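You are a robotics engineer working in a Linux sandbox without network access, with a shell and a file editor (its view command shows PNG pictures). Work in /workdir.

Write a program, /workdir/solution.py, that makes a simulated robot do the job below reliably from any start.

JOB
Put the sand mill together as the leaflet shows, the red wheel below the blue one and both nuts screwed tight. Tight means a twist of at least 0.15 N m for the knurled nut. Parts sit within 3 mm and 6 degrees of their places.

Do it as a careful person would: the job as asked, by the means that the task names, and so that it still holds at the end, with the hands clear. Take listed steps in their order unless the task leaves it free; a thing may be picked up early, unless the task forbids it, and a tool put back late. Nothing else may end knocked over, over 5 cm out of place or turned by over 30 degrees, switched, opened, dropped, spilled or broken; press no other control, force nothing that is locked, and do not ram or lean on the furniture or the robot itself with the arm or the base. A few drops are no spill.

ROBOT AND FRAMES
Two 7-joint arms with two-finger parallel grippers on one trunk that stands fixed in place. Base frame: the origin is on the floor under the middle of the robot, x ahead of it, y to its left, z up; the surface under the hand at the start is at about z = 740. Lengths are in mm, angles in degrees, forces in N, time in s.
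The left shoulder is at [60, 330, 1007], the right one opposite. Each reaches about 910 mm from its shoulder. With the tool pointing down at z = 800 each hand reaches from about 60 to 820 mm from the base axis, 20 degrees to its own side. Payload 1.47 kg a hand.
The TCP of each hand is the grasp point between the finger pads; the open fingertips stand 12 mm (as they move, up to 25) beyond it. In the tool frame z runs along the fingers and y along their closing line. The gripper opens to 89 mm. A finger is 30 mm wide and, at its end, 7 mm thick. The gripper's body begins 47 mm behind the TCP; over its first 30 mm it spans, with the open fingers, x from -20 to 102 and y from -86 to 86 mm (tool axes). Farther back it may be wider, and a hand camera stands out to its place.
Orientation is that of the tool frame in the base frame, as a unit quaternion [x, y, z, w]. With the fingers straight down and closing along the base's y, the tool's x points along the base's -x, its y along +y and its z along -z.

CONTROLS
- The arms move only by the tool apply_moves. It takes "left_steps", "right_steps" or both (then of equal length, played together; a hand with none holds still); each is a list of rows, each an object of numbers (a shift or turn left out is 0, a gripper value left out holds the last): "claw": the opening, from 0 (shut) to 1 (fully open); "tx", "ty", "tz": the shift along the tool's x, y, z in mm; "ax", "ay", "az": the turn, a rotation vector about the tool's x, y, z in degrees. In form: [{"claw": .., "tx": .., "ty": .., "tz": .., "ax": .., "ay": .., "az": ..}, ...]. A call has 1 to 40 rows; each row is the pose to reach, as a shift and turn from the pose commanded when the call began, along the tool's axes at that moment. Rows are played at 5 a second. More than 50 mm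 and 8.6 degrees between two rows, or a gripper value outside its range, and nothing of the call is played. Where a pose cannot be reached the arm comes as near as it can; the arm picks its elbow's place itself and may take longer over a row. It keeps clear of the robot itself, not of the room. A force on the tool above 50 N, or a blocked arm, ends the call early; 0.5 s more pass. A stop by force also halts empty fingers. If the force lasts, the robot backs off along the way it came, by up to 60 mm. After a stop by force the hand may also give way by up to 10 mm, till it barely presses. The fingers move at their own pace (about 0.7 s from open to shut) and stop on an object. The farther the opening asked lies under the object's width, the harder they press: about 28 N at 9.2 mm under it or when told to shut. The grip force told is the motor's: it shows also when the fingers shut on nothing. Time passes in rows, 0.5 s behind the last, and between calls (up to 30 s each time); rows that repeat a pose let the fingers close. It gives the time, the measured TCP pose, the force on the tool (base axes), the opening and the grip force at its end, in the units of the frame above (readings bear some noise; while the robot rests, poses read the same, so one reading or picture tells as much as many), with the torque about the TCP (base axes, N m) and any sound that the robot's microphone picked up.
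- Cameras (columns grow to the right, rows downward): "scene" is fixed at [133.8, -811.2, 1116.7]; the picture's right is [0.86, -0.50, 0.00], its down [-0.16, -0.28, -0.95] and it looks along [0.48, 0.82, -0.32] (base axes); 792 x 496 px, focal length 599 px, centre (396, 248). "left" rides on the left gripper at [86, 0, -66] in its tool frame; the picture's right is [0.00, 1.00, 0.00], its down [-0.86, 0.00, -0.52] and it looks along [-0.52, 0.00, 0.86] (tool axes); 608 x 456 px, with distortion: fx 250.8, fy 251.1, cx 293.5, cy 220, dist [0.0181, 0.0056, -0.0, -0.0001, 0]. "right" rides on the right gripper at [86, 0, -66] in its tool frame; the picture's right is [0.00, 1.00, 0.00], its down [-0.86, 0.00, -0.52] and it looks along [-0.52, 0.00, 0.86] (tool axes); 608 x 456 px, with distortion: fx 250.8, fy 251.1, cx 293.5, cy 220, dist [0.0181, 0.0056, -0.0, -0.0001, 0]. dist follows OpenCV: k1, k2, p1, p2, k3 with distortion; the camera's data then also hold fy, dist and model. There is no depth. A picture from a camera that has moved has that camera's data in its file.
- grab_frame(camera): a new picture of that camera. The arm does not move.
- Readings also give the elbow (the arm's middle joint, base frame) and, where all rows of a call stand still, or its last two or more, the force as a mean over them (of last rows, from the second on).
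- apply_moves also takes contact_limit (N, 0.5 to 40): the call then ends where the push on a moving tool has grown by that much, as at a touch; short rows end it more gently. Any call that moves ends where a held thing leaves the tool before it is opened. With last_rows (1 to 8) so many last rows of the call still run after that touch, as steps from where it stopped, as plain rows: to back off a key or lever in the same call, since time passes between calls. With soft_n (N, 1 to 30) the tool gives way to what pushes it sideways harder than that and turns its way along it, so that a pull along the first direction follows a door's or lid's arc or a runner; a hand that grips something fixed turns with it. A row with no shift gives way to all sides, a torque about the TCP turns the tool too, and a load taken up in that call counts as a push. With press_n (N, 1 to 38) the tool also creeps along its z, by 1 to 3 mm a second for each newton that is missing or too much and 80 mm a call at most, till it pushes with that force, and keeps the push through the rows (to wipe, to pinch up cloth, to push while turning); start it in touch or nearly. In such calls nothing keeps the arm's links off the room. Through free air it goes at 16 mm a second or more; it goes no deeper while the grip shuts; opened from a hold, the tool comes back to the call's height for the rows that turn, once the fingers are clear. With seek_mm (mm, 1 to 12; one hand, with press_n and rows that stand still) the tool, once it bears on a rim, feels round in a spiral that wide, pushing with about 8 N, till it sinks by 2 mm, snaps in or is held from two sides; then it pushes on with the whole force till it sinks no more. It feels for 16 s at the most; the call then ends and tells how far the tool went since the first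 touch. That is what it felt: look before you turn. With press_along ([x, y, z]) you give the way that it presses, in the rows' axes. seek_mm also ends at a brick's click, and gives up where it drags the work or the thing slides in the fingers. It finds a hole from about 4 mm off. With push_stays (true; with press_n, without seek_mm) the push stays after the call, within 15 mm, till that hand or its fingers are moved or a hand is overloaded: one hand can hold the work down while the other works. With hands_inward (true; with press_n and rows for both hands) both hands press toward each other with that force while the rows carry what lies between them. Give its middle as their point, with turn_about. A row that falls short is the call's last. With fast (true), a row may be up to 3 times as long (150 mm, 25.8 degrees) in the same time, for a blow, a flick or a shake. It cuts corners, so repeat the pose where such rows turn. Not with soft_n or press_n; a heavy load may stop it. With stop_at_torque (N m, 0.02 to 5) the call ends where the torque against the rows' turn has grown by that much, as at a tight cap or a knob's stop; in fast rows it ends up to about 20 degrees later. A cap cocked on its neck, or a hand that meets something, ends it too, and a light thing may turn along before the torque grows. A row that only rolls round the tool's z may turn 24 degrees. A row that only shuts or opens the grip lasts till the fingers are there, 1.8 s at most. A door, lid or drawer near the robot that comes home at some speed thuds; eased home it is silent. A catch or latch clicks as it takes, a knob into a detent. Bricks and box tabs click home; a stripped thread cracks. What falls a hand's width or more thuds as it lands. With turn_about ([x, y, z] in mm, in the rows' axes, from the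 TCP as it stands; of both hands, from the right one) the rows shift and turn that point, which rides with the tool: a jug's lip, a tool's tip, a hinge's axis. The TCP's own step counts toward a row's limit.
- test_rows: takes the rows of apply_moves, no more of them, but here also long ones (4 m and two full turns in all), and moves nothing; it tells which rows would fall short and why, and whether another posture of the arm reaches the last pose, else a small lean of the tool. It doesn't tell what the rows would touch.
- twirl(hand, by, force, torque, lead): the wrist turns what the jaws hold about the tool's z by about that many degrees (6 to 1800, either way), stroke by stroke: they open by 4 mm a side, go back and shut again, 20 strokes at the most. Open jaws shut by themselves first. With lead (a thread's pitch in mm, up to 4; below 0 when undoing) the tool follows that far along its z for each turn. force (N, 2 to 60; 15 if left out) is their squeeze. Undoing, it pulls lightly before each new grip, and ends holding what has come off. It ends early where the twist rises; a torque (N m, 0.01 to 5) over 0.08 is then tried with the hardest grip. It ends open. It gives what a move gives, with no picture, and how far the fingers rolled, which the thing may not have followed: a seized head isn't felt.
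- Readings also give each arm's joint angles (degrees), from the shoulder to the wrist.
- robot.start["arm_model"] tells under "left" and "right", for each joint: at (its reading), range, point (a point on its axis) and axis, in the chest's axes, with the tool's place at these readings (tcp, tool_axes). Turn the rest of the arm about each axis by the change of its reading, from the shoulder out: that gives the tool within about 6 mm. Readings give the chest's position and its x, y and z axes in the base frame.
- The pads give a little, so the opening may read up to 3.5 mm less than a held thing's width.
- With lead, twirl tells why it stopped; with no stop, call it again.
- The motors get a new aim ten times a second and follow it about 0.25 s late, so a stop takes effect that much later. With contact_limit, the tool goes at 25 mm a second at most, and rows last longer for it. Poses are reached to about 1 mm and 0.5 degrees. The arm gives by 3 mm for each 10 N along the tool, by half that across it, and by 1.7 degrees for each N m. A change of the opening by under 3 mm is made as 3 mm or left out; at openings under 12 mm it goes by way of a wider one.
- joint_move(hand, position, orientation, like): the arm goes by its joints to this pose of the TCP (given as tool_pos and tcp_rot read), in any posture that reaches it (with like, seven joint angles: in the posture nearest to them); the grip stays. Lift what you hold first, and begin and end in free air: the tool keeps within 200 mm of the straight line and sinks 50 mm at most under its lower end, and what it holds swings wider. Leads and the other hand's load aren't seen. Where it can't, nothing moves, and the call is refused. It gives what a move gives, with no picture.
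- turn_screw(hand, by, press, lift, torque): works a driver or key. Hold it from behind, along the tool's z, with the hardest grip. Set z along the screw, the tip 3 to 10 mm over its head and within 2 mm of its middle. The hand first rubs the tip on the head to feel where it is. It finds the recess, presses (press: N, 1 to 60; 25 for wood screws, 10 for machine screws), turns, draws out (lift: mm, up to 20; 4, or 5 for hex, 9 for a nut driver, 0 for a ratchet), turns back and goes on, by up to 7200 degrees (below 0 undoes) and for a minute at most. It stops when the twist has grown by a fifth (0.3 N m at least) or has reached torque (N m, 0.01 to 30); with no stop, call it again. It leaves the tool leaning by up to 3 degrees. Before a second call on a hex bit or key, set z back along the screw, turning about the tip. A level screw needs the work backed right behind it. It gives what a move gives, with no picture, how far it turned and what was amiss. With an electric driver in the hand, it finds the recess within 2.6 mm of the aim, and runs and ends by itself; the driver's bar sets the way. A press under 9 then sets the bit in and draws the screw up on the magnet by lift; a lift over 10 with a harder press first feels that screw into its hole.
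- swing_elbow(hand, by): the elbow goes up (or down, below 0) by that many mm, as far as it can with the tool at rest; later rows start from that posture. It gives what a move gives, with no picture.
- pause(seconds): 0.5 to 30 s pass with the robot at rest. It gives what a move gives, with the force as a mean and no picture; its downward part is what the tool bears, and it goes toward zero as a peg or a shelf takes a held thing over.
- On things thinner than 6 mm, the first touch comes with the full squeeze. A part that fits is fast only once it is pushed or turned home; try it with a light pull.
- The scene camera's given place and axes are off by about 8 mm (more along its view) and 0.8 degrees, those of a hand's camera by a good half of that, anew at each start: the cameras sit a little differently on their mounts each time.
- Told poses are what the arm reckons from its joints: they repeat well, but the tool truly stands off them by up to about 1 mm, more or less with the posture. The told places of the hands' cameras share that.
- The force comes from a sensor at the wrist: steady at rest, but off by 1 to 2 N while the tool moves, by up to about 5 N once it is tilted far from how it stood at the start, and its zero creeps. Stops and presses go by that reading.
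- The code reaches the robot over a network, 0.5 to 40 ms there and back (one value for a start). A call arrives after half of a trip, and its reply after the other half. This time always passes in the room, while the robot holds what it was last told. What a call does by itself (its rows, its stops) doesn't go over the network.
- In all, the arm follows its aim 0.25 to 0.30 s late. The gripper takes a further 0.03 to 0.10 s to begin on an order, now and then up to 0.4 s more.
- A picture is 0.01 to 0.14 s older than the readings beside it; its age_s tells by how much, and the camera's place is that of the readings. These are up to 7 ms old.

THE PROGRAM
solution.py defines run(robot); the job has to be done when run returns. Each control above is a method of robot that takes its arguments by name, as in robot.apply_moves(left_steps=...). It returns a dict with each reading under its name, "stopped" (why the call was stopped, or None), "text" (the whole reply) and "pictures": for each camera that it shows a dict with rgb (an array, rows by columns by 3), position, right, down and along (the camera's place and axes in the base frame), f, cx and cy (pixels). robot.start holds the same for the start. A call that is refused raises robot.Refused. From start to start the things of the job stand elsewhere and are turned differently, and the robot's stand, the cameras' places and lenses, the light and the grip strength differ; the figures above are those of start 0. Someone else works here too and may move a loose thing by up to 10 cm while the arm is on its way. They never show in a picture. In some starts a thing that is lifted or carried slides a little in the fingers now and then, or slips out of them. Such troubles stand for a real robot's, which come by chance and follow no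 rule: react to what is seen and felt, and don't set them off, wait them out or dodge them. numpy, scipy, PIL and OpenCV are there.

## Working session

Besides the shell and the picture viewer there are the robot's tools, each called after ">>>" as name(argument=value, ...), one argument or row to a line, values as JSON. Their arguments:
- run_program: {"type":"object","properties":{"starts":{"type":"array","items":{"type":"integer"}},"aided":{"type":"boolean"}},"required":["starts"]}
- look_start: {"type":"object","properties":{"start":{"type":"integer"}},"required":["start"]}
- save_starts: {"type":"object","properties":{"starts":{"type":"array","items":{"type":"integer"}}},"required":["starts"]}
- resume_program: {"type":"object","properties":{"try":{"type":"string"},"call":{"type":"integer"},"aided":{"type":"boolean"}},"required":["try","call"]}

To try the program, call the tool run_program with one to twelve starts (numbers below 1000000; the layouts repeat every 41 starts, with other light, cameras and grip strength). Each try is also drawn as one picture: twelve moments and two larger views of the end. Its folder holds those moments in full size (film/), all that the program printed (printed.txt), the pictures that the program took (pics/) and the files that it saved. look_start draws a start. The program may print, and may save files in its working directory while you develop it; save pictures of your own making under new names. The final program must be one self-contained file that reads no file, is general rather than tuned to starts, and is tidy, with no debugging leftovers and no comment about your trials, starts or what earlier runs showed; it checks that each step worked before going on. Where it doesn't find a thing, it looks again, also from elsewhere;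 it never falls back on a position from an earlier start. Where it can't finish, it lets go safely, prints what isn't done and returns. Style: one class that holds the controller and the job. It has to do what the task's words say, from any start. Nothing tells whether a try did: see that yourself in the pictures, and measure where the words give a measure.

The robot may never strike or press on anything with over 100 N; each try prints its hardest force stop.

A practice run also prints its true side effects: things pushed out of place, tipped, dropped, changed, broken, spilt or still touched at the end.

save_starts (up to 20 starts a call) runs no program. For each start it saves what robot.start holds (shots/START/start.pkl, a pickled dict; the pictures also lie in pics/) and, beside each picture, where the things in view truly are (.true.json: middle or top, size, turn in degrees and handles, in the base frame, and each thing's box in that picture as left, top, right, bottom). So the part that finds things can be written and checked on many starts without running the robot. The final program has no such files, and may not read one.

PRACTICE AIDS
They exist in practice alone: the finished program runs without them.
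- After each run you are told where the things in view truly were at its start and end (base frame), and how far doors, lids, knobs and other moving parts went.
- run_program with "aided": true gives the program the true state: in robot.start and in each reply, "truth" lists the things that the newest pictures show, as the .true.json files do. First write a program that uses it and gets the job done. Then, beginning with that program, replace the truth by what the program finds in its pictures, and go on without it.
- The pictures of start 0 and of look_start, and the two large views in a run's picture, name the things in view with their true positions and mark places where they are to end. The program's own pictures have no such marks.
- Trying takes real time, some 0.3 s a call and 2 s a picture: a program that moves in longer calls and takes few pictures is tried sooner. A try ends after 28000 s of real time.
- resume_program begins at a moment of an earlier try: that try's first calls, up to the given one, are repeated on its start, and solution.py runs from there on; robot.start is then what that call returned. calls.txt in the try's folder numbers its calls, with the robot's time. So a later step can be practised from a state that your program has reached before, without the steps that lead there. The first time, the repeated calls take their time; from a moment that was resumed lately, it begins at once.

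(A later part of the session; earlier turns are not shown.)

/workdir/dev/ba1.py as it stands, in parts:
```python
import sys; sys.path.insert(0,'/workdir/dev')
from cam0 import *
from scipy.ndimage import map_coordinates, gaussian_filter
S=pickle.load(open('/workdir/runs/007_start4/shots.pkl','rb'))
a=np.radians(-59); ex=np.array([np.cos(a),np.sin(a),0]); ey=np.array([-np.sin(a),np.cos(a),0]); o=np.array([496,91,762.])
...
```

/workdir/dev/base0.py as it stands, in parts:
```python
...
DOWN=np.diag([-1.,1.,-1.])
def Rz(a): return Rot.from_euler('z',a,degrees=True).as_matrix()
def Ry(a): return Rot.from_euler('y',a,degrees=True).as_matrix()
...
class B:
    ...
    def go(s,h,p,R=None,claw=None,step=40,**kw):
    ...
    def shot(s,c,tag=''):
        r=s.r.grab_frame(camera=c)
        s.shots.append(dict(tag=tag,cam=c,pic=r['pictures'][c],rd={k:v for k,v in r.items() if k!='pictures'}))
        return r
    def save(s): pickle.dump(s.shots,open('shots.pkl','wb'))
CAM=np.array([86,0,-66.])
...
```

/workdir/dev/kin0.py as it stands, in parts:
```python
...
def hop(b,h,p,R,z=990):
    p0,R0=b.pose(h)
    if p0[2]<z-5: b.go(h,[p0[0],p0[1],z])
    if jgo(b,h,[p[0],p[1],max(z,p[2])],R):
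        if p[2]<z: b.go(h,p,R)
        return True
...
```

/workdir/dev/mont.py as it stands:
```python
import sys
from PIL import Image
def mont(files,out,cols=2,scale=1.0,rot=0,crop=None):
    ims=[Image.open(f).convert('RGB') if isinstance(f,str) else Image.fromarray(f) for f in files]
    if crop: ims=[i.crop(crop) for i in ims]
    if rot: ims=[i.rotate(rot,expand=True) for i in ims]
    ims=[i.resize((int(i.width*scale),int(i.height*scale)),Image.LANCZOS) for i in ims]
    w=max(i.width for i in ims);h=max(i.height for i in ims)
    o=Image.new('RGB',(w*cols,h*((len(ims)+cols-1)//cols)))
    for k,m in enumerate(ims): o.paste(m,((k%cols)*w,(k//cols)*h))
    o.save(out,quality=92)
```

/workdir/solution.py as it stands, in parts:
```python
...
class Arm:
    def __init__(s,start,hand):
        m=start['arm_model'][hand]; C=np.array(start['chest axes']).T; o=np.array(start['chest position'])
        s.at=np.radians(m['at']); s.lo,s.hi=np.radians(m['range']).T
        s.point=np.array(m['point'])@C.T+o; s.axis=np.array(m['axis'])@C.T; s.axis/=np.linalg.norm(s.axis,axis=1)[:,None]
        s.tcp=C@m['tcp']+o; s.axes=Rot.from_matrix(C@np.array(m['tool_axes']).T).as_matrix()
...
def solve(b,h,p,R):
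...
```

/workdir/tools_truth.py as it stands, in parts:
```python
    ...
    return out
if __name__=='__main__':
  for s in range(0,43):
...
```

>>> run_program(
  starts=[4],
)

```text
start 4: the program ran to its end; ended at 82 s after 95 calls; force stops 0; side effects: none; picture: runs/009_start4/film.png
truly, at the start (base frame, mm): mill base middle [496.0, 91.0, 751.0], turned -59.0 degrees; catch tub middle [366.0, -78.0, 755.0], turned 63.0 degrees; mill side middle [542.0, 365.0, 847.0], turned -90.0 degrees; mill side middle [542.0, 295.0, 847.0], turned -90.0 degrees; paddle wheel middle [311.0, 225.0, 768.0], turned -140.0 degrees; paddle wheel middle [412.0, 448.0, 768.0], turned -142.0 degrees; mill bridge middle [470.0, -110.0, 763.0], turned -87.0 degrees; mill funnel middle [595.0, -91.0, 771.0], turned 80.0 degrees; mill sieve middle [314.0, 95.0, 750.0], turned 24.0 degrees; knurled nut middle [641.0, 71.0, 746.0], turned -24.0 degrees; knurled nut middle [540.0, -297.0, 746.0], turned 157.0 degrees; leaflet middle [783.0, 24.0, 873.0], turned -89.0 degrees
truly, at the end (base frame, mm): mill base middle [496.0, 91.0, 751.0], turned -59.0 degrees; catch tub middle [366.0, -78.0, 755.0], turned 63.0 degrees; mill side middle [542.0, 365.0, 847.0], turned -90.0 degrees; mill side middle [542.0, 295.0, 847.0], turned -90.0 degrees; paddle wheel middle [311.0, 225.0, 768.0], turned -140.0 degrees; paddle wheel middle [412.0, 448.0, 768.0], turned -142.0 degrees; mill bridge middle [470.0, -110.0, 763.0], turned -87.0 degrees; mill funnel middle [595.0, -91.0, 771.0], turned 80.0 degrees; mill sieve middle [314.0, 95.0, 750.0], turned 24.0 degrees; knurled nut middle [641.0, 71.0, 746.0], turned -24.0 degrees; knurled nut middle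 [540.0, -297.0, 746.0], turned 157.0 degrees; leaflet middle [783.0, 24.0, 873.0], turned -89.0 degrees
```

```bash
cd /workdir; cat runs/009_start4/log.txt | cut -c1-400 | head -92 | awk '{printf "%s%s",$0,(NR%2?"  |  ":"\n")}' | tr -s ' '
```

```text
go right [ 430 -420 1080] -> [ 429.7 -419.8 1079.8] err 0.4 0.16 None [42.8, -28.7, -43.6, 116.7, -19.3, 85.2, -175.5] [-0.4, 0.4, 0.5] 88.8 t 2.2 | jgo left [ 520 50 1000] 0.5 [ 31. 12. 0. 96. 0. 71. -29.] [31.4, 12.0, 0.0, 96.6, -0.2, 71.3, -28.6] [519.6, 50.4, 999.9] None 5.0
[519.6 50.4 999.9] | pause [ 0.31 0.06 -0.3 ] [-0. 0. 0.26] 6.1
pause [ 0.31 0.06 -0.3 ] [-0. 0. 0.26] 7.1 | pause [ 0.31 0.06 -0.3 ] [-0. 0. 0.26] 8.1
tx 0.3 [ 0.31 0.06 -0.3 ] [-0. 0. 0.26] 8.9 | tx 0.6 [ 1.62 0.59 -0.2 ] [-0. 0. 0.26] 9.7
tx 0.9 [ 1.54 0.54 -0.2 ] [-0. 0. 0.26] 10.4 | tx 1.2 [ 1.54 0.54 -0.2 ] [-0. 0. 0.26] 11.2
tx 0.9 [ 1.54 0.54 -0.2 ] [-0. 0. 0.26] 11.9 | tx 0.6 [ 1.62 0.59 -0.2 ] [-0. 0. 0.26] 12.7
tx 0.3 [ 1.54 0.54 -0.2 ] [-0. 0. 0.26] 13.4 | tx -0.0 [ 0.35 0.2 -0.6 ] [-0. 0. 0.26] 14.2
tx -0.3 [ 0.43 0.25 -0.5 ] [-0. 0. 0.26] 14.9 | tx -0.6 [ 0.43 0.25 -0.5 ] [-0. 0. 0.26] 15.7
tx -0.3 [ 0.43 0.25 -0.5 ] [-0. 0. 0.26] 16.4 | tx -0.0 [ 0.43 0.25 -0.5 ] [-0. 0. 0.26] 17.2
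ty 0.3 [ 0.43 0.25 -0.5 ] [-0. 0. 0.26] 17.9 | ty 0.6 [ 0.43 0.25 -0.5 ] [-0. 0. 0.26] 18.7
ty 0.9 [ 0.07 1.08 -0.3 ] [ 0.1 -0.06 0.1 ] 19.4 | ty 1.2 [ 0.16 1.13 -0.3 ] [ 0.1 -0.06 0.26] 20.2
ty 0.9 [ 0.16 1.13 -0.2 ] [ 0.1 -0.06 0.26] 20.9 | ty 0.6 [ 0.32 -0.16 -0.3 ] [ 0.1 -0.06 0.26] 21.7
ty 0.3 [ 0.36 -0.02 -0.3 ] [ 0.1 -0.06 0.26] 22.4 | ty -0.0 [ 0.36 -0.02 -0.3 ] [ 0.1 -0.06 0.26] 23.2
ty -0.3 [ 0.36 -0.02 -0.3 ] [ 0.1 -0.06 0.26] 24.0 | ty -0.6 [ 0.64 -0.9 0. ] [ 0.1 -0.06 0.26] 24.7
ty -0.3 [ 0.59 -0.82 0. ] [ 0.1 -0.06 0.26] 25.5 | ty -0.0 [ 0.56 0.44 -0.5 ] [ 0.1 -0.06 0.26] 26.2
tz 0.3 [ 0.52 0.3 -0.5 ] [ 0.1 -0.06 0.26] 27.0 | tz 0.6 [0.45 0.03 0.8 ] [ 0.1 -0.06 0.26] 27.7
tz 0.9 [0.45 0.03 0.8 ] [ 0.1 -0.06 0.26] 28.5 | tz 1.2 [0.45 0.03 0.8 ] [ 0.1 -0.06 0.26] 29.2
tz 0.9 [0.45 0.03 0.8 ] [ 0.1 -0.06 0.26] 30.0 | tz 0.6 [0.45 0.03 0.8 ] [ 0.1 -0.06 0.26] 30.7
tz 0.3 [0.45 0.03 0.8 ] [ 0.1 -0.06 0.26] 31.5 | tz -0.0 [ 0.47 0.39 -0.4 ] [0.16 0.04 0.26] 32.2
tz -0.3 [ 0.47 0.39 -0.3 ] [ 0.1 -0.06 0.26] 33.0 | tz -0.6 [ 0.47 0.39 -0.3 ] [ 0.1 -0.06 0.26] 33.8
tz -0.3 [ 0.47 0.39 -0.3 ] [ 0.1 -0.06 0.26] 34.5 | tz -0.0 [ 0.47 0.39 -0.3 ] [ 0.1 -0.06 0.26] 35.2
ax 0.1 [ 0.47 0.39 -0.3 ] [ 0.1 -0.06 0.26] 36.0 | ax 0.2 [ 0.47 0.39 -0.3 ] [ 0.1 -0.06 0.26] 36.8
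ax 0.3 [ 0.47 0.39 -0.3 ] [ 0.1 -0.06 0.26] 37.5 | ax 0.4 [ 0.47 0.39 -0.3 ] [ 0.1 -0.06 0.26] 38.3
ax 0.3 [ 0.47 0.39 -0.3 ] [ 0.1 -0.06 0.26] 39.0 | ax 0.2 [ 0.47 0.39 -0.3 ] [ 0.1 -0.06 0.26] 39.8
ax 0.1 [ 0.47 0.39 -0.3 ] [ 0.1 -0.06 0.26] 40.5 | ax 0.0 [ 0.47 0.39 -0.3 ] [ 0.1 -0.06 0.26] 41.3
ax -0.1 [ 0.52 0.3 -0.4 ] [-0.31 -0.08 0.16] 42.0 | ax -0.2 [ 0.52 0.3 -0.3 ] [-0.31 -0.08 0.16] 42.8
ax -0.1 [ 0.47 0.39 -0.4 ] [-0.31 -0.08 0.16] 43.5 | ax 0.0 [ 0.52 0.3 -0.4 ] [-0.31 -0.08 0.16] 44.3
ay 0.1 [ 0.47 0.39 -0.3 ] [-0.31 -0.08 0.16] 45.0 | ay 0.2 [ 0.52 0.3 -0.4 ] [-0.31 -0.08 0.16] 45.8
ay 0.3 [ 0.37 0.56 -0.1 ] [-0.14 0.21 0.26] 46.9 | ay 0.4 [ 0.47 0.39 -0.1 ] [-0.3 0.17 0.26] 47.6
ay 0.3 [ 0.38 0.34 -0. ] [-0.3 0.17 0.26] 48.4 | ay 0.2 [ 0.38 0.34 -0.1 ] [-0.3 0.17 0.26] 49.1
ay 0.1 [ 0.38 0.34 -0.1 ] [-0.3 0.17 0.26] 49.9 | ay 0.0 [ 0.38 0.34 -0.1 ] [-0.3 0.17 0.26] 50.6
ay -0.1 [ 0.67 0.04 -0.3 ] [-0.17 -0.3 0.1 ] 51.4 | ay -0.2 [ 0.84 0.14 -0.1 ] [-0.17 -0.3 0.26] 52.1
ay -0.1 [ 0.79 0.23 -0.1 ] [-0.17 -0.3 0.26] 52.9 | ay 0.0 [ 0.79 0.23 -0.1 ] [-0.17 -0.3 0.26] 53.6
az 0.1 [ 0.79 0.23 -0.1 ] [-0.17 -0.3 0.26] 54.4 | az 0.2 [ 0.79 0.23 -0.1 ] [-0.17 -0.3 0.26] 55.1
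az 0.3 [ 0.79 0.23 -0.1 ] [-0.17 -0.3 0.26] 55.9 | az 0.4 [ 0.79 0.23 -0.1 ] [-0.17 -0.3 0.26] 56.6
az 0.3 [ 0.79 0.23 -0.1 ] [-0.17 -0.3 0.26] 57.4 | az 0.2 [ 0.79 0.23 -0.1 ] [-0.17 -0.3 0.26] 58.1
az 0.1 [ 0.79 0.23 -0.1 ] [-0.17 -0.3 0.26] 58.9 | az 0.0 [ 0.79 0.23 -0.1 ] [-0.17 -0.3 0.26] 59.6
az -0.1 [ 0.79 0.23 -0.1 ] [-0.17 -0.3 0.26] 60.4 | az -0.2 [0.48 0.16 0.3 ] [-0.16 -0.04 -0.1 ] 61.1
az -0.1 [ 0.14 -0.04 -0.1 ] [-0.16 -0.04 -0.1 ] 61.9 | az 0.0 [ 0.14 -0.04 0. ] [-0.16 -0.04 -0.1 ] 62.7
back x [ 0.35 0.2 -0. ] [-0.16 -0.04 -0.1 ] 64.5 | pause [ 0.41 -0.11 -0.1 ] [-0.16 -0.04 -0.1 ] 65.5
back z [ 0.21 0.24 -0.1 ] [-0.16 -0.04 -0.1 ] 67.5 | back x [ 0.29 -0.29 1. ] [-0.21 -0.14 -0.1 ] 70.8
pause [ 0.42 -0.33 0.5 ] [-0.16 -0.04 -0.1 ] 71.8 | back z [ 0.36 -0.02 0.2 ] [-0.16 -0.04 -0.1 ] 74.7
back x [ 0.81 0. -0.4 ] [-0.16 -0.04 -0.1 ] 76.9 | pause [ 0.81 0. -0.3 ] [-0.16 -0.04 -0.1 ] 78.0
back z [ 0.36 -0.02 0.9 ] [-0.21 -0.14 -0.1 ] 80.6 | {'stopped': None, 'text': 'left hand would fall short: row 1 (row 1: the arm is stretched; short by 344.0 mm and 0.0 degrees; no clear posture reaches the last pose from here)', 'left hand would fall short': 'row 1 (row 1: the arm is stretched; short by 344.0 mm and 0.0 degrees; no clear posture reaches the last pose from here)', 'pictures': {}}
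{'stopped': None, 'text': 'every row is in reach', 'every row is in reach': '', 'pictures': {}} | time_s: 81.7
left_tool_pos: [519.9, 50.1, 999.4] | left_tcp_rot: [0.866, -0.499, 0.0, 0.0]
```

```bash
cd /workdir
mkdir -p src; cat > src/10_geom.py <<'E'
"""Puts the sand mill together as its leaflet shows.

Lengths are in mm and angles in degrees. A pose is a 4 x 4 matrix. The mill's own frame has its origin
in the middle of the base's top, x along the axles, y from the low end of the sides to the tall one.
"""
from functools import lru_cache
from types import SimpleNamespace as Record

import cv2
import numpy as np
from scipy.ndimage import gaussian_filter1d, map_coordinates
from scipy.optimize import least_squares
from scipy.spatial.transform import Rotation

HANDS = ("left", "right")
TABLE = 740.0
EYE = np.eye(4)
UP = np.array([0.0, 0.0, 1.0])


# ---------------------------------------------------------------- poses

def pose(place=(0, 0, 0), turn=(0, 0, 0)):
    """The pose with this origin, turned by this rotation vector."""
    T = np.eye(4)
    T[:3, :3] = Rotation.from_rotvec(np.array(turn, float), degrees=True).as_matrix()
    T[:3, 3] = place
    return T


def rot_x(angle):
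    return pose(turn=(angle, 0, 0))


def rot_y(angle):
    return pose(turn=(0, angle, 0))


def rot_z(angle):
    return pose(turn=(0, 0, angle))


def inv(T):
    return np.linalg.inv(T)


def put(T, points):
    return np.asarray(points, float) @ T[:3, :3].T + T[:3, 3]


def shifted(T, by):
    """T moved by a vector of the outer frame."""
    T = T.copy()
    T[..., :3, 3] += by
    return T


def turn_of(T):
    return Rotation.from_matrix(T[..., :3, :3]).as_rotvec(degrees=True)


def yaw_of(T):
    return np.degrees(np.arctan2(T[1, 0], T[0, 0]))


def norm(v):
    return np.linalg.norm(v, axis=-1)


def unit(v):
    return v / np.maximum(norm(v), 1e-9)[..., None]


def angle_between(a, b):
    return np.degrees(np.arccos(np.clip(np.sum(unit(a) * unit(b), -1), -1, 1)))


def nudged(T, x, about):
    """T shifted by x[:3] and turned by x[3:] about its own point `about`, both along the outer axes."""
    centre = put(T, about)
    return pose(centre + x[:3], x[3:6]) @ pose(-centre) @ T


# ---------------------------------------------------------------- shapes

GRAIN = 0.25
FIELD_RIM = 25.0


def oblong(width, length, corner=0.0, at=(0, 0)):
    """Outline of a rectangle with round corners."""
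    arc = np.radians(np.linspace(0, 90, 7) if corner else [0.0])
    points = [np.c_[sx * (width / 2 - corner) + corner * np.cos(arc + k * np.pi / 2),
                    sy * (length / 2 - corner) + corner * np.sin(arc + k * np.pi / 2)]
              for k, (sx, sy) in enumerate(((1, 1), (-1, 1), (-1, -1), (1, -1)))]
    return np.vstack(points) + at


def circle(radius, at=(0, 0), count=24):
    angles = np.arange(count) * 2 * np.pi / count
    return radius * np.c_[np.cos(angles), np.sin(angles)] + at


def edge_samples(a, b, left, right, crease):
    """Points along the edges a-b: place, direction, normals of the two faces, length, whether it is a drawn crease."""
    length = norm(b - a)
    count = np.maximum(1, np.round(length / 2.5)).astype(int) * (length > 1e-6)
    k = np.repeat(np.arange(len(a)), count)
    share = (np.arange(len(k)) - np.repeat(np.cumsum(count) - count, count) + 0.5) / count[k]
    left, right = np.broadcast_to(left, a.shape), np.broadcast_to(right, a.shape)
    return np.c_[a[k] + (b - a)[k] * share[:, None], unit(b - a)[k], left[k], right[k],
                 length[k] / count[k], np.full(len(k), crease)]


def solid(loops, span=None, at=EYE, creases=()):
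    """A prism of the loops (outline, then holes) over the heights `span`; with no span, the loop turned about z.

    `creases` names the prism's ends (0, 1) whose edges show in a picture wherever they are in sight.
    """
    edges = []
    loops = [np.array(loop, float) for loop in loops]
    for index, loop in enumerate(loops):
        if (cv2.contourArea(loop.astype(np.float32), True) > 0) != (index == 0):
            loop = loop[::-1]
        ahead = np.roll(loop, -1, 0)
        out = unit((ahead - loop)[:, ::-1] * [1, -1])
        if span:
            lift = lambda flat, z: np.c_[flat, np.full(len(flat), z)]
            for end, z in enumerate(span):
                edges.append(edge_samples(lift(loop, z), lift(ahead, z), lift(out, 0), UP * (2 * end - 1), end in creases))
            edges.append(edge_samples(lift(loop, span[0]), lift(loop, span[1]), lift(out, 0), lift(np.roll(out, 1, 0), 0), False))
        else:
            step = 2 * np.pi / (48 if loop[:, 0].max() > 10 else 20)
            spin = lambda flat, a: np.c_[flat[:, 0] * np.cos(a), flat[:, 0] * np.sin(a), flat[:, 1]]
            off_axis = (loop[:, 0] + ahead[:, 0]) > 0
            for a in np.arange(0, 2 * np.pi - 1e-6, step):
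                edges.append(edge_samples(spin(loop, a), spin(loop, a + step), spin(out, a + step / 2),
                                          spin(np.roll(out, 1, 0), a + step / 2), False))
                edges.append(edge_samples(spin(loop[off_axis], a), spin(ahead[off_axis], a), spin(out[off_axis], a - step / 2),
                                          spin(out[off_axis], a + step / 2), False))
    edges = np.vstack(edges)
    edges[:, :3] = put(at, edges[:, :3])
    edges[:, 3:12] = (edges[:, 3:12].reshape(-1, 3) @ at[:3, :3].T).reshape(-1, 9)
    if not span:
        loops.append(loops[0] * [-1, 1])
    corner = np.vstack(loops).min(0) - FIELD_RIM
    grain = max(GRAIN, np.ptp(np.vstack(loops), axis=0).max() / 800)
    inside = np.zeros(((np.vstack(loops).max(0) + FIELD_RIM - corner) / grain).astype(int)[::-1], np.uint8)
    for index, loop in enumerate(loops):
        cv2.fillPoly(inside, [np.round((loop - corner) / grain * 16).astype(np.int32)], int(index == 0 or not span), shift=4)
    field = grain * (cv2.distanceTransform(1 - inside, cv2.DIST_L2, 5) - cv2.distanceTransform(inside, cv2.DIST_L2, 5) + inside)
    return Record(edges=edges, back=inv(at), span=span, field=field, corner=corner, grain=grain)


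def block(low, high, at=EYE):
    (x0, y0, z0), (x1, y1, z1) = low, high
    return solid([[(x0, y0), (x1, y0), (x1, y1), (x0, y1)]], (z0, z1), at)


def shape(*solids):
    edges = np.vstack([s.edges for s in solids])
    centre = (edges[:, :3].min(0) + edges[:, :3].max(0)) / 2
    cloud = edges[np.unique(np.round(edges[:, :3] / 5), axis=0, return_index=True)[1], :3]
    return Record(solids=solids, edges=edges, cloud=cloud, centre=centre, radius=norm(edges[:, :3] - centre).max())


def distance(form, points):
    """Signed distance from points of its own frame to a shape."""
    nearest = np.full(points.shape[:-1], np.inf)
    for s in form.solids:
        p = put(s.back, points)
        flat = p[..., :2] if s.span else np.stack([np.hypot(p[..., 0], p[..., 1]), p[..., 2]], -1)
        cell = (flat - s.corner) / s.grain
        kept = np.clip(cell, 0, np.array(s.field.shape[::-1]) - 1)
        index = (kept + 0.5).astype(int)
        d = s.field[index[..., 1], index[..., 0]] + np.abs(cell - kept).max(-1) * s.grain
        if s.span:
            h = np.maximum(s.span[0] - p[..., 2], p[..., 2] - s.span[1])
            d = np.where((d > 0) & (h > 0), np.hypot(d, h), np.maximum(d, h))
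        nearest = np.minimum(nearest, d)
    return nearest


def clearance(points, things, limit=20.0):
    """Distance of each point from the nearest of the things, pairs of shape and pose, up to `limit`."""
    nearest = np.full(len(points), limit)
    for form, T in things:
        near = norm(points - put(T, form.centre)) < form.radius + limit
        if near.any():
            nearest[near] = np.minimum(nearest[near], distance(form, put(inv(T), points[near])))
    return nearest


def blocked(eye, points, things, beyond=0.0, step=1.2):
    """Whether the sight line to each point, carried on by `beyond`, runs through one of the things."""
    hit = np.zeros(len(points), bool)
    way, far = unit(points - eye), norm(points - eye) + beyond
    for form, T in things:
        centre = put(T, form.centre) - eye
        middle = way @ centre
        half = np.sqrt(np.maximum(form.radius ** 2 - centre @ centre + middle ** 2, 0))
        depth, end = np.maximum(middle - half, 25), np.minimum(middle + half, far)
        back = inv(T)
        live = np.flatnonzero((depth < end) & ~hit)
        while len(live):
            d = distance(form, put(back, eye + way[live] * depth[live, None]))
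            hit[live[d < -0.1]] = True
            depth[live] += np.maximum(d, step)
            live = live[(d >= -0.1) & (depth[live] < end[live])]
    return hit


E
cat > src/20_vision.py <<'E'
# ---------------------------------------------------------------- pictures

COLOURS = {  # hue from, hue to, least saturation
    "red": (338, 372, 0.42), "orange": (10, 30, 0.52), "yellow": (38, 62, 0.55), "green": (95, 152, 0.28),
    "teal": (152, 196, 0.22), "blue": (208, 243, 0.35), "purple": (245, 292, 0.25), "wood": (18, 44, 0.24)}


def make_view(picture, hand, opening):
    """A picture with its camera's told pose and its colours, balanced on the grey that fills most of it."""
    rgb = picture["rgb"].astype(np.float32)
    smooth = cv2.GaussianBlur(rgb, (0, 0), 0.8)
    top, low = smooth.max(2), smooth.min(2)
    plain = (top > 0.55 * np.percentile(top, 80)) & (top - low < 0.22 * top)
    grey = np.median(smooth[plain], axis=0) if plain.sum() > 2000 else np.full(3, 170.0)
    told = EYE.copy()
    told[:3, :3] = Rotation.from_matrix(np.c_[picture["right"], picture["down"], picture["along"]]).as_matrix()
    told[:3, 3] = picture["position"]
    return Record(hand=hand, opening=opening, rgb=rgb, told=told, pose=told, masks={},
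                  hsv=cv2.cvtColor((smooth / grey).astype(np.float32), cv2.COLOR_RGB2HSV),
                  focal=np.array([picture["f"], picture.get("fy", picture["f"])]),
                  middle=np.array([picture["cx"], picture["cy"]]), warp=np.array(picture.get("dist", (0, 0)))[:2])


def project(view, points, camera=None):
    p = put(inv(view.pose if camera is None else camera), points)
    flat = p[..., :2] / np.maximum(p[..., 2:], 1.0)
    r2 = np.minimum((flat ** 2).sum(-1, keepdims=True), 4)
    return flat * (1 + view.warp[0] * r2 + view.warp[1] * r2 ** 2) * view.focal + view.middle


def rays(view, pixels):
    flat = seen = (np.asarray(pixels, float) - view.middle) / view.focal
    for _ in range(4):
        r2 = (flat ** 2).sum(-1, keepdims=True)
        flat = seen / (1 + view.warp[0] * r2 + view.warp[1] * r2 ** 2)
    return unit(np.concatenate([flat, np.ones_like(flat[..., :1])], -1) @ view.pose[:3, :3].T)


def at_height(view, pixels, z):
    way = rays(view, pixels)
    return view.pose[:3, 3] + way * (z - view.pose[2, 3]) / np.minimum(way[..., 2:], -1e-3)


def in_picture(view, pixels, border=4):
    size = np.array(view.rgb.shape[1::-1])
    return ((pixels > border) & (pixels < size - 1 - border)).all(-1)


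def mask_of(view, colour):
    if colour not in view.masks:
        hue, saturation, value = np.moveaxis(view.hsv, 2, 0)
        if colour == "black":
            mask = (value < 0.46) & (saturation * value < 0.075)
        else:
            low, high, least = COLOURS[colour]
            mask = ((hue - low) % 360 < high - low) & (saturation > least) & (saturation * value > 0.045)
        view.masks[colour] = cv2.medianBlur(mask.astype(np.uint8), 3)
    return view.masks[colour]


def sample(image, pixels):
    """Interpolated values of an image at a two-dimensional array of pixels."""
    pixels = pixels.astype(np.float32)
    return cv2.remap(image, pixels[..., 0], pixels[..., 1], cv2.INTER_LINEAR, borderMode=cv2.BORDER_REPLICATE)


def contour(form, T, view, others=(), creases=True, stride=1):
    """The edge points of a shape that show in a view: own place, pixel, outward direction, weight, on the outline."""
    eye = put(inv(T), view.pose[:3, 3])
    e = form.edges
    facing = np.c_[np.sum(e[:, 6:9] * (eye - e[:, :3]), 1), np.sum(e[:, 9:12] * (eye - e[:, :3]), 1)] > 0
    e = e[(facing[:, 0] != facing[:, 1]) | (facing.all(1) & (e[:, 13] > 0) & creases)][::stride]
    e = e[in_picture(view, project(view, put(T, e[:, :3])))]
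    points, sight = e[:, :3], unit(eye - e[:, :3])
    across = np.cross(e[:, 3:6], sight)
    weight = np.minimum(e[:, 12] * norm(across) / 2, 1)
    across = unit(across) * np.sign(np.sum(across * (e[:, 6:9] + e[:, 9:12]), 1))[:, None]
    own = [(form, EYE)]
    outline = ~blocked(eye, points + 0.9 * across, own, beyond=2 * form.radius)
    shown = outline.copy()
    inner = np.flatnonzero(~outline & (e[:, 13] > 0) & creases)
    shown[inner] = ~blocked(eye, points[inner] + 0.5 * unit(e[inner, 6:9] + e[inner, 9:12]), own, beyond=-1)
    for side in (-1.5, 1.5):
        live = np.flatnonzero(shown)
        shown[live] = ~blocked(view.pose[:3, 3], put(T, points[live] + side * across[live]), others, beyond=-2.5)
    points, along, across = points[shown], e[shown, 3:6], across[shown]
    pixels = project(view, put(T, points))
    normal = unit(project(view, put(T, points + 0.1 * along)) - pixels)[:, ::-1] * [1, -1]
    normal *= np.sign(np.sum(normal * (project(view, put(T, points + 0.1 * across)) - pixels), 1))[:, None]
    return Record(points=points, pixels=pixels, normal=normal, weight=weight[shown], outline=outline[shown])


def mask_edges(mask, edge, reach):
    """How far outward of each edge point the mask ends, and whether it does within reach."""
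    steps = np.arange(-reach - 2, reach + 2.5)
    line = sample(mask.astype(np.float32), edge.pixels[:, None] + steps[:, None] * edge.normal[:, None])
    fall = line[:, :-3] + line[:, 1:-2] - line[:, 2:-1] - line[:, 3:]
    middles = steps[1:-2] + 0.5
    best = np.argmax(np.where(fall > 1.1, fall - 1.5 * np.abs(middles) / reach, -9), 1)
    return middles[best], fall[np.arange(len(best)), best] > 1.1


def colour_edges(view, edge, reach):
    """How far outward of each edge point the colour changes most, and whether it does so clearly."""
    steps = np.arange(-reach - 3, reach + 3.1, 0.5)
    line = edge.pixels[:, None] + steps[:, None] * edge.normal[:, None]
    side = edge.normal[:, None, ::-1] * [1, -1]
    colours = sum(sample(view.rgb, line + k * side) for k in (-1, 0, 1)) / 3
    change = norm(gaussian_filter1d(colours, 1.6, axis=1, order=1))[:, 5:-5]
    steps = steps[5:-5]
    peak = (change[:, 1:-1] >= change[:, :-2]) & (change[:, 1:-1] > change[:, 2:])
    best = 1 + np.argmax(change[:, 1:-1] * peak * np.exp(-0.5 * (steps[1:-1] / reach) ** 2), 1)
    before, top, after = (change[np.arange(len(best)), best + k] for k in (-1, 0, 1))
    offset = steps[best] + 0.25 * (after - before) / np.maximum(2 * top - before - after, 1e-3)
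    return offset, peak.any(1) & (top > 2.0)


def fit(sights, spread, stages, x=None):
    """Finds the numbers x, each expected within its spread of zero, that lay models onto their pictures.

    sights(x) lists, for each picture: shape, its pose, view, the camera's pose, colour, the things that may hide it.
    Each stage is a reach in pixels: over 4 it goes by the colour's mask, else by the finest edge.
    Returns x, the share of the edge points that were met and their number.
    """
    spread = np.array(spread, float)
    x = np.zeros(len(spread)) if x is None else x
    for reach in stages:
        matches, total = [], 0.0
        for form, T, view, camera, colour, others in sights(x):
            view.pose = camera
            edge = contour(form, T, view, others, creases=reach <= 4, stride=1 if reach <= 4 else 2)
            offset, found = np.zeros(0), np.zeros(0, bool)
            if len(edge.points):
                offset, found = mask_edges(mask_of(view, colour), edge, reach) if reach > 4 else colour_edges(view, edge, reach)
            total += edge.weight.sum()
            matches.append((edge.points[found], edge.normal[found], edge.weight[found],
                            (edge.pixels + offset[:, None] * edge.normal)[found]))
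        weight = np.concatenate([m[2] for m in matches])
        if weight.sum() < 4:
            return x, 0.0, total

        def misses(x):
            return np.concatenate([np.sum((project(s[2], put(s[1], points), s[3]) - goal) * normal, 1)
                                   for s, (points, normal, _, goal) in zip(sights(x), matches)])

        scale = reach / 4
        miss = misses(x)
        slopes = np.array([(misses(x + step) - miss) / 0.01 for step in 0.01 * np.eye(len(x))]).T
        change = np.zeros(len(x))
        for _ in range(8):
            trust = weight / (1 + ((miss + slopes @ change) / scale) ** 2) / (2 * scale) ** 2
            change = -np.linalg.solve(slopes.T * trust @ slopes + np.diag(spread ** -2), slopes.T * trust @ miss + x / spread ** 2)
        x = x + change
    return x, weight[np.abs(misses(x)) < max(0.8, scale)].sum() / total, total


E
cat > dev/lib.py <<'E'
import sys,pickle,glob,time,json,os
sys.path.insert(0,'/workdir/dev'); sys.path.insert(0,'/workdir')
for _f in sorted(glob.glob('/workdir/src/*.py')): exec(compile(open(_f).read(),_f,'exec'))
np.set_printoptions(precision=2,suppress=True,linewidth=200)
def draw(view,items,sc=3,crop=None,size=None,others=()):
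    es=[contour(f,T,view,others) for f,T in items]
    if crop is None:
        P=np.vstack([e.pixels for e in es]+[project(view,put(items[0][1],items[0][0].centre))[None]]); c=(P.min(0)+P.max(0))/2; h=max(np.ptp(P,axis=0).max()/2+10,20)
        crop=(c[0]-h,c[1]-h,c[0]+h,c[1]+h)
    if size: sc=size/(crop[2]-crop[0])
    M=np.array([[sc,0,-crop[0]*sc],[0,sc,-crop[1]*sc]])
    im=cv2.warpAffine(np.clip(view.rgb,0,255).astype(np.uint8),M,(int(round((crop[2]-crop[0])*sc)),int(round((crop[3]-crop[1])*sc))),flags=cv2.INTER_CUBIC)
    for e in es:
        for p,o in zip(e.pixels,e.outline): cv2.circle(im,tuple(np.round((p-crop[:2])*sc*8).astype(int)),9,(255,0,255) if o else (0,255,255),-1,cv2.LINE_AA,3)
    return im
def tile(ims,out,cols=3):
    w=max(i.shape[1] for i in ims);h=max(i.shape[0] for i in ims); o=np.zeros((h*((len(ims)+cols-1)//cols),w*cols,3),np.uint8)
    for k,m in enumerate(ims): o[(k//cols)*h:(k//cols)*h+m.shape[0],(k%cols)*w:(k%cols)*w+m.shape[1]]=m
    cv2.imwrite(out,o[...,::-1])
E
cat > dev/dims1.py <<'E'
from lib import *
S=pickle.load(open('/workdir/runs/007_start4/shots.pkl','rb'))
V=[make_view(s['pic'],s['cam'],89) for s in S]
def base(g):
    w,l,cr,sx,sw,ly,ll,sy,sl,rw,ry=g
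    return shape(solid([oblong(w,l,cr)]+[oblong(sw,L,0,(k*sx,y)) for k in(-1,1) for y,L in((ly,ll),(sy,sl))]+[oblong(rw,rw,0,(0,ry))],(-22,0),creases=(1,)),block((-52,-50,-22),(52,50,-16)))
def dimfit(make,g,views,T,free,colour,cal,stages=(3,2,1.5),about=(0,0,0),calfree=0,gs=2):
    """shape dims by matching with same-topology meshes: offsets via finite differences of distance to contour"""
    g=np.array(g,float); free=np.array(free,float)
    for it in range(4):
        f=make(g)
        sg=lambda x:[(f,nudged(T,x,about),v,v.told@pose(cal[:3]+x[6:9],cal[3:]+x[9:12]),colour,()) for v in views]
        spread=np.r_[np.maximum(free,1e-3),np.full(6,max(calfree,1e-3))]
        x,q,n=fit(sg,spread,((12,8,5) if it==0 and colour else ())+(3,2))
        T=nudged(T,x,about); cal=cal+x[6:]
        A=[];b=[];W=[]
        fs=[make(g+0.2*e) for e in np.eye(len(g))]
        for v in views:
            v.pose=v.told@pose(cal[:3],cal[3:]); e=contour(f,T,v); off,ok=colour_edges(v,e,2)
            cols=[]
            for f2 in fs:
                e2=contour(f2,T,v); D=norm(e.points[:,None]-e2.points[None])+3*(1-e.normal@e2.normal.T); k=D.argmin(1)
                d=np.sum((e2.pixels[k]-e.pixels)*e.normal,1)/0.2; d[D.min(1)>2]=0; cols.append(np.clip(d,-4,4))
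            for s_ in np.eye(6)*0.01: cols.append(np.sum((project(v,put(nudged(T,s_,about),e.points))-e.pixels)*e.normal,1)/0.01)
            A.append(np.array(cols).T[ok]); b.append(off[ok]); W.append(e.weight[ok])
        A=np.vstack(A);b=np.concatenate(b);W=np.concatenate(W); d=np.zeros(A.shape[1])
        for _ in range(10):
            w=W/(1+((A@d-b)/.5)**2); d=np.linalg.solve(A.T*w@A+np.diag(np.r_[np.full(len(g),gs**-2.),np.maximum(free,1e-3)**-2]),A.T*w@b)
        g=g+d[:len(g)]; T=nudged(T,d[len(g):],about)
    print('g',g,'T',T[:3,3],turn_of(T),'q',round(q,2),'cal',cal)
    return g,T,cal
CAL=np.array([-0.98,-6.32,13.92,0.21,0.12,-0.36])
if __name__=='__main__':
    t=time.time()
    g,T,cal=dimfit(base,[150,155,12,41.5,12.3,26,36.3,-34,16.3,55,-10],V[:12],pose((496,91,762),(0,0,-59)),[5,5,0,0,0,3],None,CAL,calfree=1)
    print(time.time()-t)
    f=base(g); tile([draw(V[i],[(f,T)],size=600) for i in (1,8,9)],'/workdir/v/a.jpg')
E
cd dev; python3 dims1.py
```

```text
g [150.01 155.11  12.46  41.49  12.16  25.48  36.21 -34.54  16.2   55.37 -10.54] T [496.82  91.23 762.  ] [  0.     0.   -58.48] q 0.97 cal [-1.14 -6.35 13.8   0.2   0.27 -0.91]
6.513454914093018
```

View /workdir/v/a.jpg

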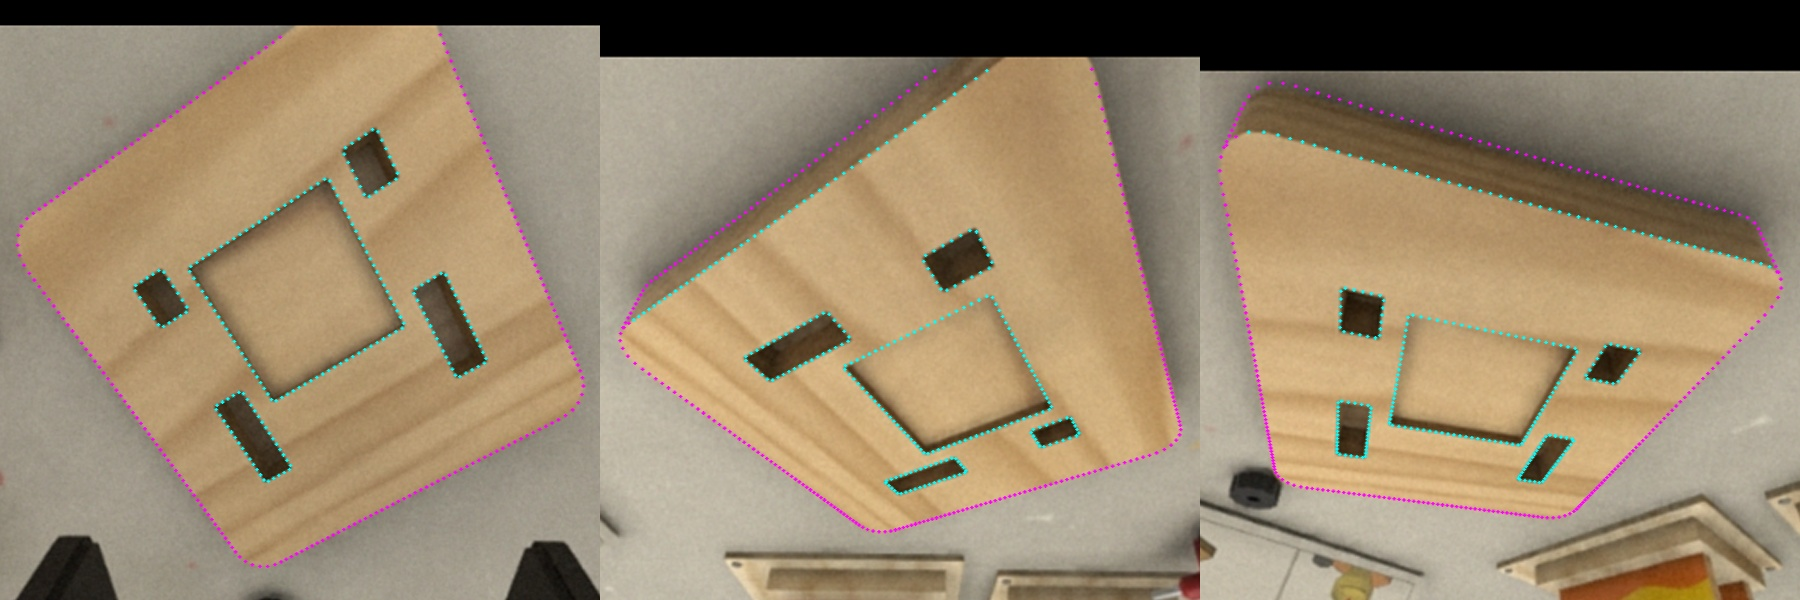

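```bash
cd /workdir/dev; cat > dims2.py <<'E'
from dims1 import *
CAL=np.array([-1.05,-6.33,13.85,0.2,0.2,-0.6])
ims=[]
def show(f,T,idx):
    for i in idx: ims.append(draw(V[i],[(f,T)],size=400))
def tub(g): w,cr,h=g; return shape(solid([oblong(w,w,cr)],(0,h)))
g,T,_=dimfit(tub,[54,4,30],V[12:16],pose((366,-78,740),(0,0,63)),[5,5,0,0,0,3],'green',CAL); show(tub(g),T,(12,13))
def bridge(g):
    w,l,cr,hx,hy,hr,fy,fr=g; return shape(solid([oblong(w,l,cr),circle(hr,(hx,hy),16),circle(hr,(-hx,hy),16),circle(fr,(0,fy))],(0,10),creases=(1,)))
g,T,_=dimfit(bridge,[110,58,5,41.5,19,3.4,-16,8.5],V[16:20],pose((470,-110,758),(0,0,-87)),[5,5,0,0,0,3],'orange',CAL); show(bridge(g),T,(16,17))
def funnel(g):
    r0,z1,r1,z2,r2,z3,R,H=g; return shape(solid([[(0,0),(r0,0),(r0,z1),(r1,z1),(r1,z2),(r2,z2),(R,z3),(R,H),(0,H)]]))
g,T,_=dimfit(funnel,[7.5,13,11,17,10,50,27.5,62],V[20:24]+V[16:20]+V[0:2],pose((595,-91,740)),[5,5,0,0,0,0],'yellow',CAL); show(funnel(g),T,(17,19,22,0))
def nut(g): r,h=g; return shape(solid([[(0,0),(r,0),(r,h),(0,h)]]))
g,T,_=dimfit(nut,[12.6,13],V[24:28],pose((540,-297,740)),[5,5,0,0,0,0],'black',CAL); show(nut(g),T,(24,26))
def sieve(g): r0,z1,R,H=g; return shape(solid([[(0,0),(r0,0),(r0,z1),(R,z1),(R,H),(0,H)]]))
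g,T,_=dimfit(sieve,[24,8,29,21],V[28:32]+V[13:16],pose((314,95,740)),[5,5,0,0,0,0],'purple',CAL); show(sieve(g),T,(29,30))
tile(ims,'/workdir/v/a.jpg',4)
E
python3 dims2.py
```

```text
g [54.07  5.45 28.98] T [366.11 -77.68 740.  ] [ 0.  -0.  62.7] q 0.73 cal [-1.05 -6.33 13.85  0.2   0.2  -0.6 ]
g [110.02  58.05   7.33  41.52  19.08   3.4  -15.02   9.22] T [ 470.45 -109.41  758.  ] [  0.     0.   -87.05] q 0.94 cal [-1.05 -6.33 13.85  0.2   0.2  -0.6 ]
g [ 7.68 16.84 13.57 17.16 10.64 48.16 27.32 62.38] T [595.46 -90.51 740.  ] [ 0. -0.  0.] q 0.79 cal [-1.05 -6.33 13.85  0.2   0.2  -0.6 ]
g [12.56 12.8 ] T [ 540.25 -296.2   740.  ] [ 0. -0. -0.] q 0.64 cal [-1.05 -6.33 13.85  0.2   0.2  -0.6 ]Traceback (most recent call last):
  File "/workdir/dev/dims2.py", line 17, in <module>
    g,T,_=dimfit(sieve,[24,8,29,21],V[28:32]+V[13:16],pose((314,95,740)),[5,5,0,0,0,0],'purple',CAL); show(sieve(g),T,(29,30))
          ~~~~~~^^^^^^^^^^^^^^^^^^^^^^^^^^^^^^^^^^^^^^^^^^^^^^^^^^^^^^^^^^^^^^^^^^^^^^^^^^^^^^^^^^^^
  File "/workdir/dev/dims1.py", line 19, in dimfit
    v.pose=v.told@pose(cal[:3],cal[3:]); e=contour(f,T,v); off,ok=colour_edges(v,e,2)
                                                                  ~~~~~~~~~~~~^^^^^^^
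  File "/workdir/src/20_vision.py", line 108, in colour_edges
    colours = sum(sample(view.rgb, line + k * side) for k in (-1, 0, 1)) / 3
              ~~~^^^^^^^^^^^^^^^^^^^^^^^^^^^^^^^^^^^^^^^^^^^^^^^^^^^^^^^
  File "/workdir/src/20_vision.py", line 108, in <genexpr>
    colours = sum(sample(view.rgb, line + k * side) for k in (-1, 0, 1)) / 3
                  ~~~~~~^^^^^^^^^^^^^^^^^^^^^^^^^^^
  File "/workdir/src/20_vision.py", line 64, in sample
    return cv2.remap(image, pixels[..., 0], pixels[..., 1], cv2.INTER_LINEAR, borderMode=cv2.BORDER_REPLICATE)
           ~~~~~~~~~^^^^^^^^^^^^^^^^^^^^^^^^^^^^^^^^^^^^^^^^^^^^^^^^^^^^^^^^^^^^^^^^^^^^^^^^^^^^^^^^^^^^^^^^^^
cv2.error: OpenCV(4.12.0) /io/opencv/modules/imgproc/src/imgwarp.cpp:1703: error: (-215:Assertion failed) !_map1.empty() in function 'remap'
```

View /workdir/v/a.jpg

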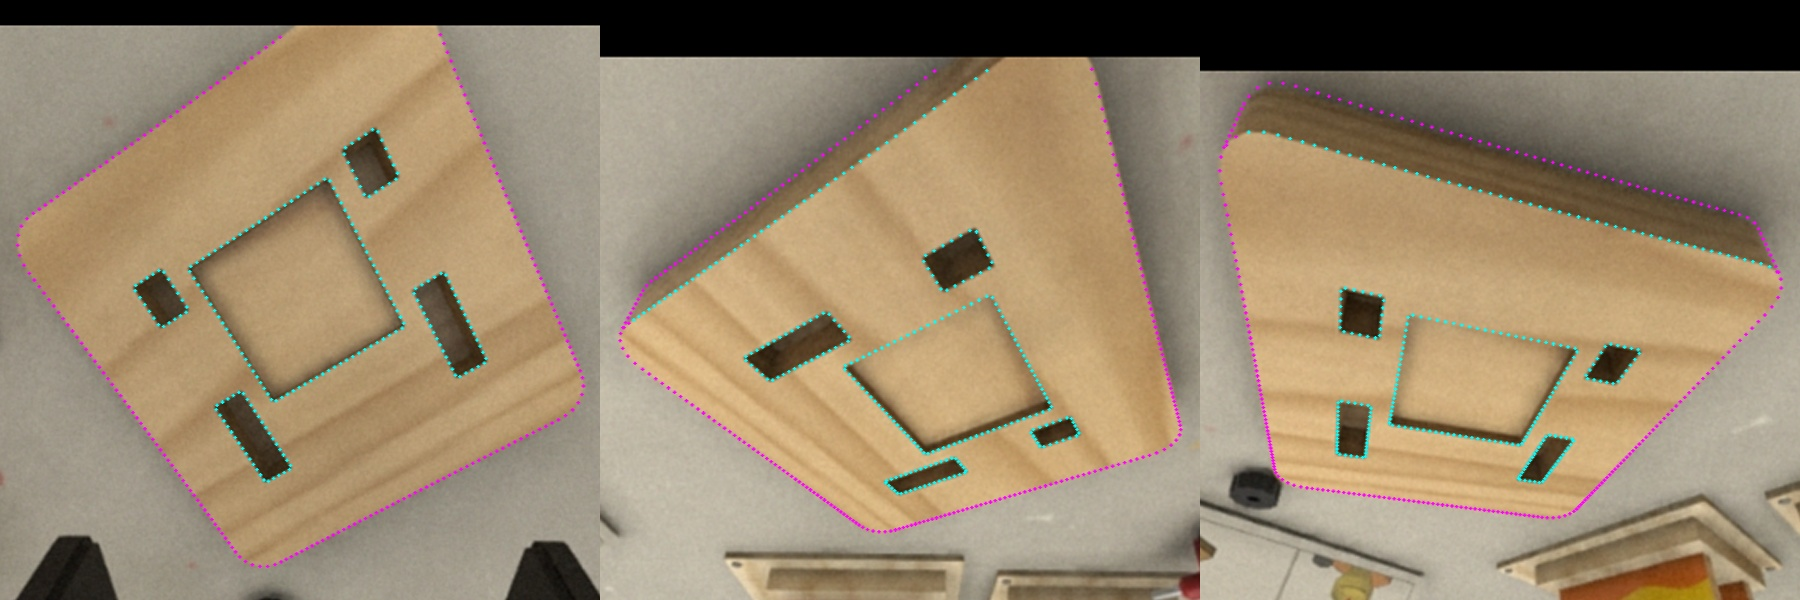

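```bash
cd /workdir; cat > dev/x5.py <<'E'
def run(robot):
    import builtins; log=open('log.txt','w'); P=builtins.print
    builtins.print=lambda *a: P(*a,file=log,flush=True)
    b=B(robot); h='right'
    b.go('left',[430,520,1100],DOWN)
    def low(c,yaw,dist,z,tag,pitch=52):
        R=Rz(yaw)@Ry(-pitch)@DOWN; cam=np.array([c[0],c[1],z])-dist*Rz(yaw)[:,0]
        if hop(b,h,cam-R@CAM,R,960):
            b.st=robot.pause(seconds=.6); b.shot(h,tag); b.shots[-1]['st']=b.st
    low((595,-91),90,150,778,'funnel')
    low((595,-91),90,125,800,'funnel',45)
    low((366,-78),90,110,772,'tub')
    low((540,-297),70,80,772,'nut',45)
    low((314,95),100,110,785,'sieve')
    low((311,225),130,135,800,'wheel',45)
    low((560,289),90,150,900,'side',55)
    low((530,289),90,150,830,'side',55)
    low((470,-190),30,170,790,'stand',45)
    hop(b,h,[700,-500,900],Rz(-60)@DOWN)
    for claw in (1,.8,.6,.4,.2,0):
        b.go(h,[700,-500,900],claw=claw); b.st=robot.pause(seconds=1); b.shot(h,'fing'); b.shots[-1]['st']=b.st
    b.go(h,[700,-500,900],claw=1)
    for p,yaw,pitch in (([400,-150,1000],0,-10),([600,-100,950],90,0),([500,-200,950],60,20),([380,100,1000],-90,0),([600,100,950],-150,0),([450,0,980],-270,0)):
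        hop(b,h,p,Rz(yaw)@Ry(-pitch)@DOWN,1000); b.st=robot.pause(seconds=1); b.shot(h,'far'); b.shots[-1]['st']=b.st
    b.save(); builtins.print=P
E
cat dev/base0.py dev/kin0.py dev/x5.py > solution.py
```

```text
(no output)
```

>>> run_program(
  starts=[4],
)

```text
start 4: the program ran to its end; ended at 124 s after 91 calls; force stops 0; side effects: none; picture: runs/010_start4/film.png
truly, at the start (base frame, mm): mill base middle [496.0, 91.0, 751.0], turned -59.0 degrees; catch tub middle [366.0, -78.0, 755.0], turned 63.0 degrees; mill side middle [542.0, 365.0, 847.0], turned -90.0 degrees; mill side middle [542.0, 295.0, 847.0], turned -90.0 degrees; paddle wheel middle [311.0, 225.0, 768.0], turned -140.0 degrees; paddle wheel middle [412.0, 448.0, 768.0], turned -142.0 degrees; mill bridge middle [470.0, -110.0, 763.0], turned -87.0 degrees; mill funnel middle [595.0, -91.0, 771.0], turned 80.0 degrees; mill sieve middle [314.0, 95.0, 750.0], turned 24.0 degrees; knurled nut middle [641.0, 71.0, 746.0], turned -24.0 degrees; knurled nut middle [540.0, -297.0, 746.0], turned 157.0 degrees; leaflet middle [783.0, 24.0, 873.0], turned -89.0 degrees
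truly, at the end (base frame, mm): mill base middle [496.0, 91.0, 751.0], turned -59.0 degrees; catch tub middle [366.0, -78.0, 755.0], turned 63.0 degrees; mill side middle [542.0, 365.0, 847.0], turned -90.0 degrees; mill side middle [542.0, 295.0, 847.0], turned -90.0 degrees; paddle wheel middle [311.0, 225.0, 768.0], turned -140.0 degrees; paddle wheel middle [412.0, 448.0, 768.0], turned -142.0 degrees; mill bridge middle [470.0, -110.0, 763.0], turned -87.0 degrees; mill funnel middle [595.0, -91.0, 771.0], turned 80.0 degrees; mill sieve middle [314.0, 95.0, 750.0], turned 24.0 degrees; knurled nut middle [641.0, 71.0, 746.0], turned -24.0 degrees; knurled nut middle [540.0, -297.0, 746.0], turned 157.0 degrees; leaflet middle [783.0, 24.0, 873.0], turned -89.0 degrees
```

```bash
cd /workdir; grep -E 'refus|stopped' runs/010_start4/log.txt | cut -c1-200; python3 -c "
import sys; sys.path.insert(0,'dev')
from mont import mont; import pickle
S=pickle.load(open('runs/010_start4/shots.pkl','rb'))
print([(i,s['tag']) for i,s in enumerate(S)])
mont([s['pic']['rgb'] for s in S[:9]],'v/a.jpg',3,1.7,0,(134,40,454,300))
"
```

```text
refused right [ 600  100 1000] 11.604729059969928 it found no way there; nothing moved
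[(0, 'funnel'), (1, 'funnel'), (2, 'tub'), (3, 'nut'), (4, 'sieve'), (5, 'wheel'), (6, 'side'), (7, 'side'), (8, 'stand'), (9, 'fing'), (10, 'fing'), (11, 'fing'), (12, 'fing'), (13, 'fing'), (14, 'fing'), (15, 'far'), (16, 'far'), (17, 'far'), (18, 'far'), (19, 'far'), (20, 'far')]
```

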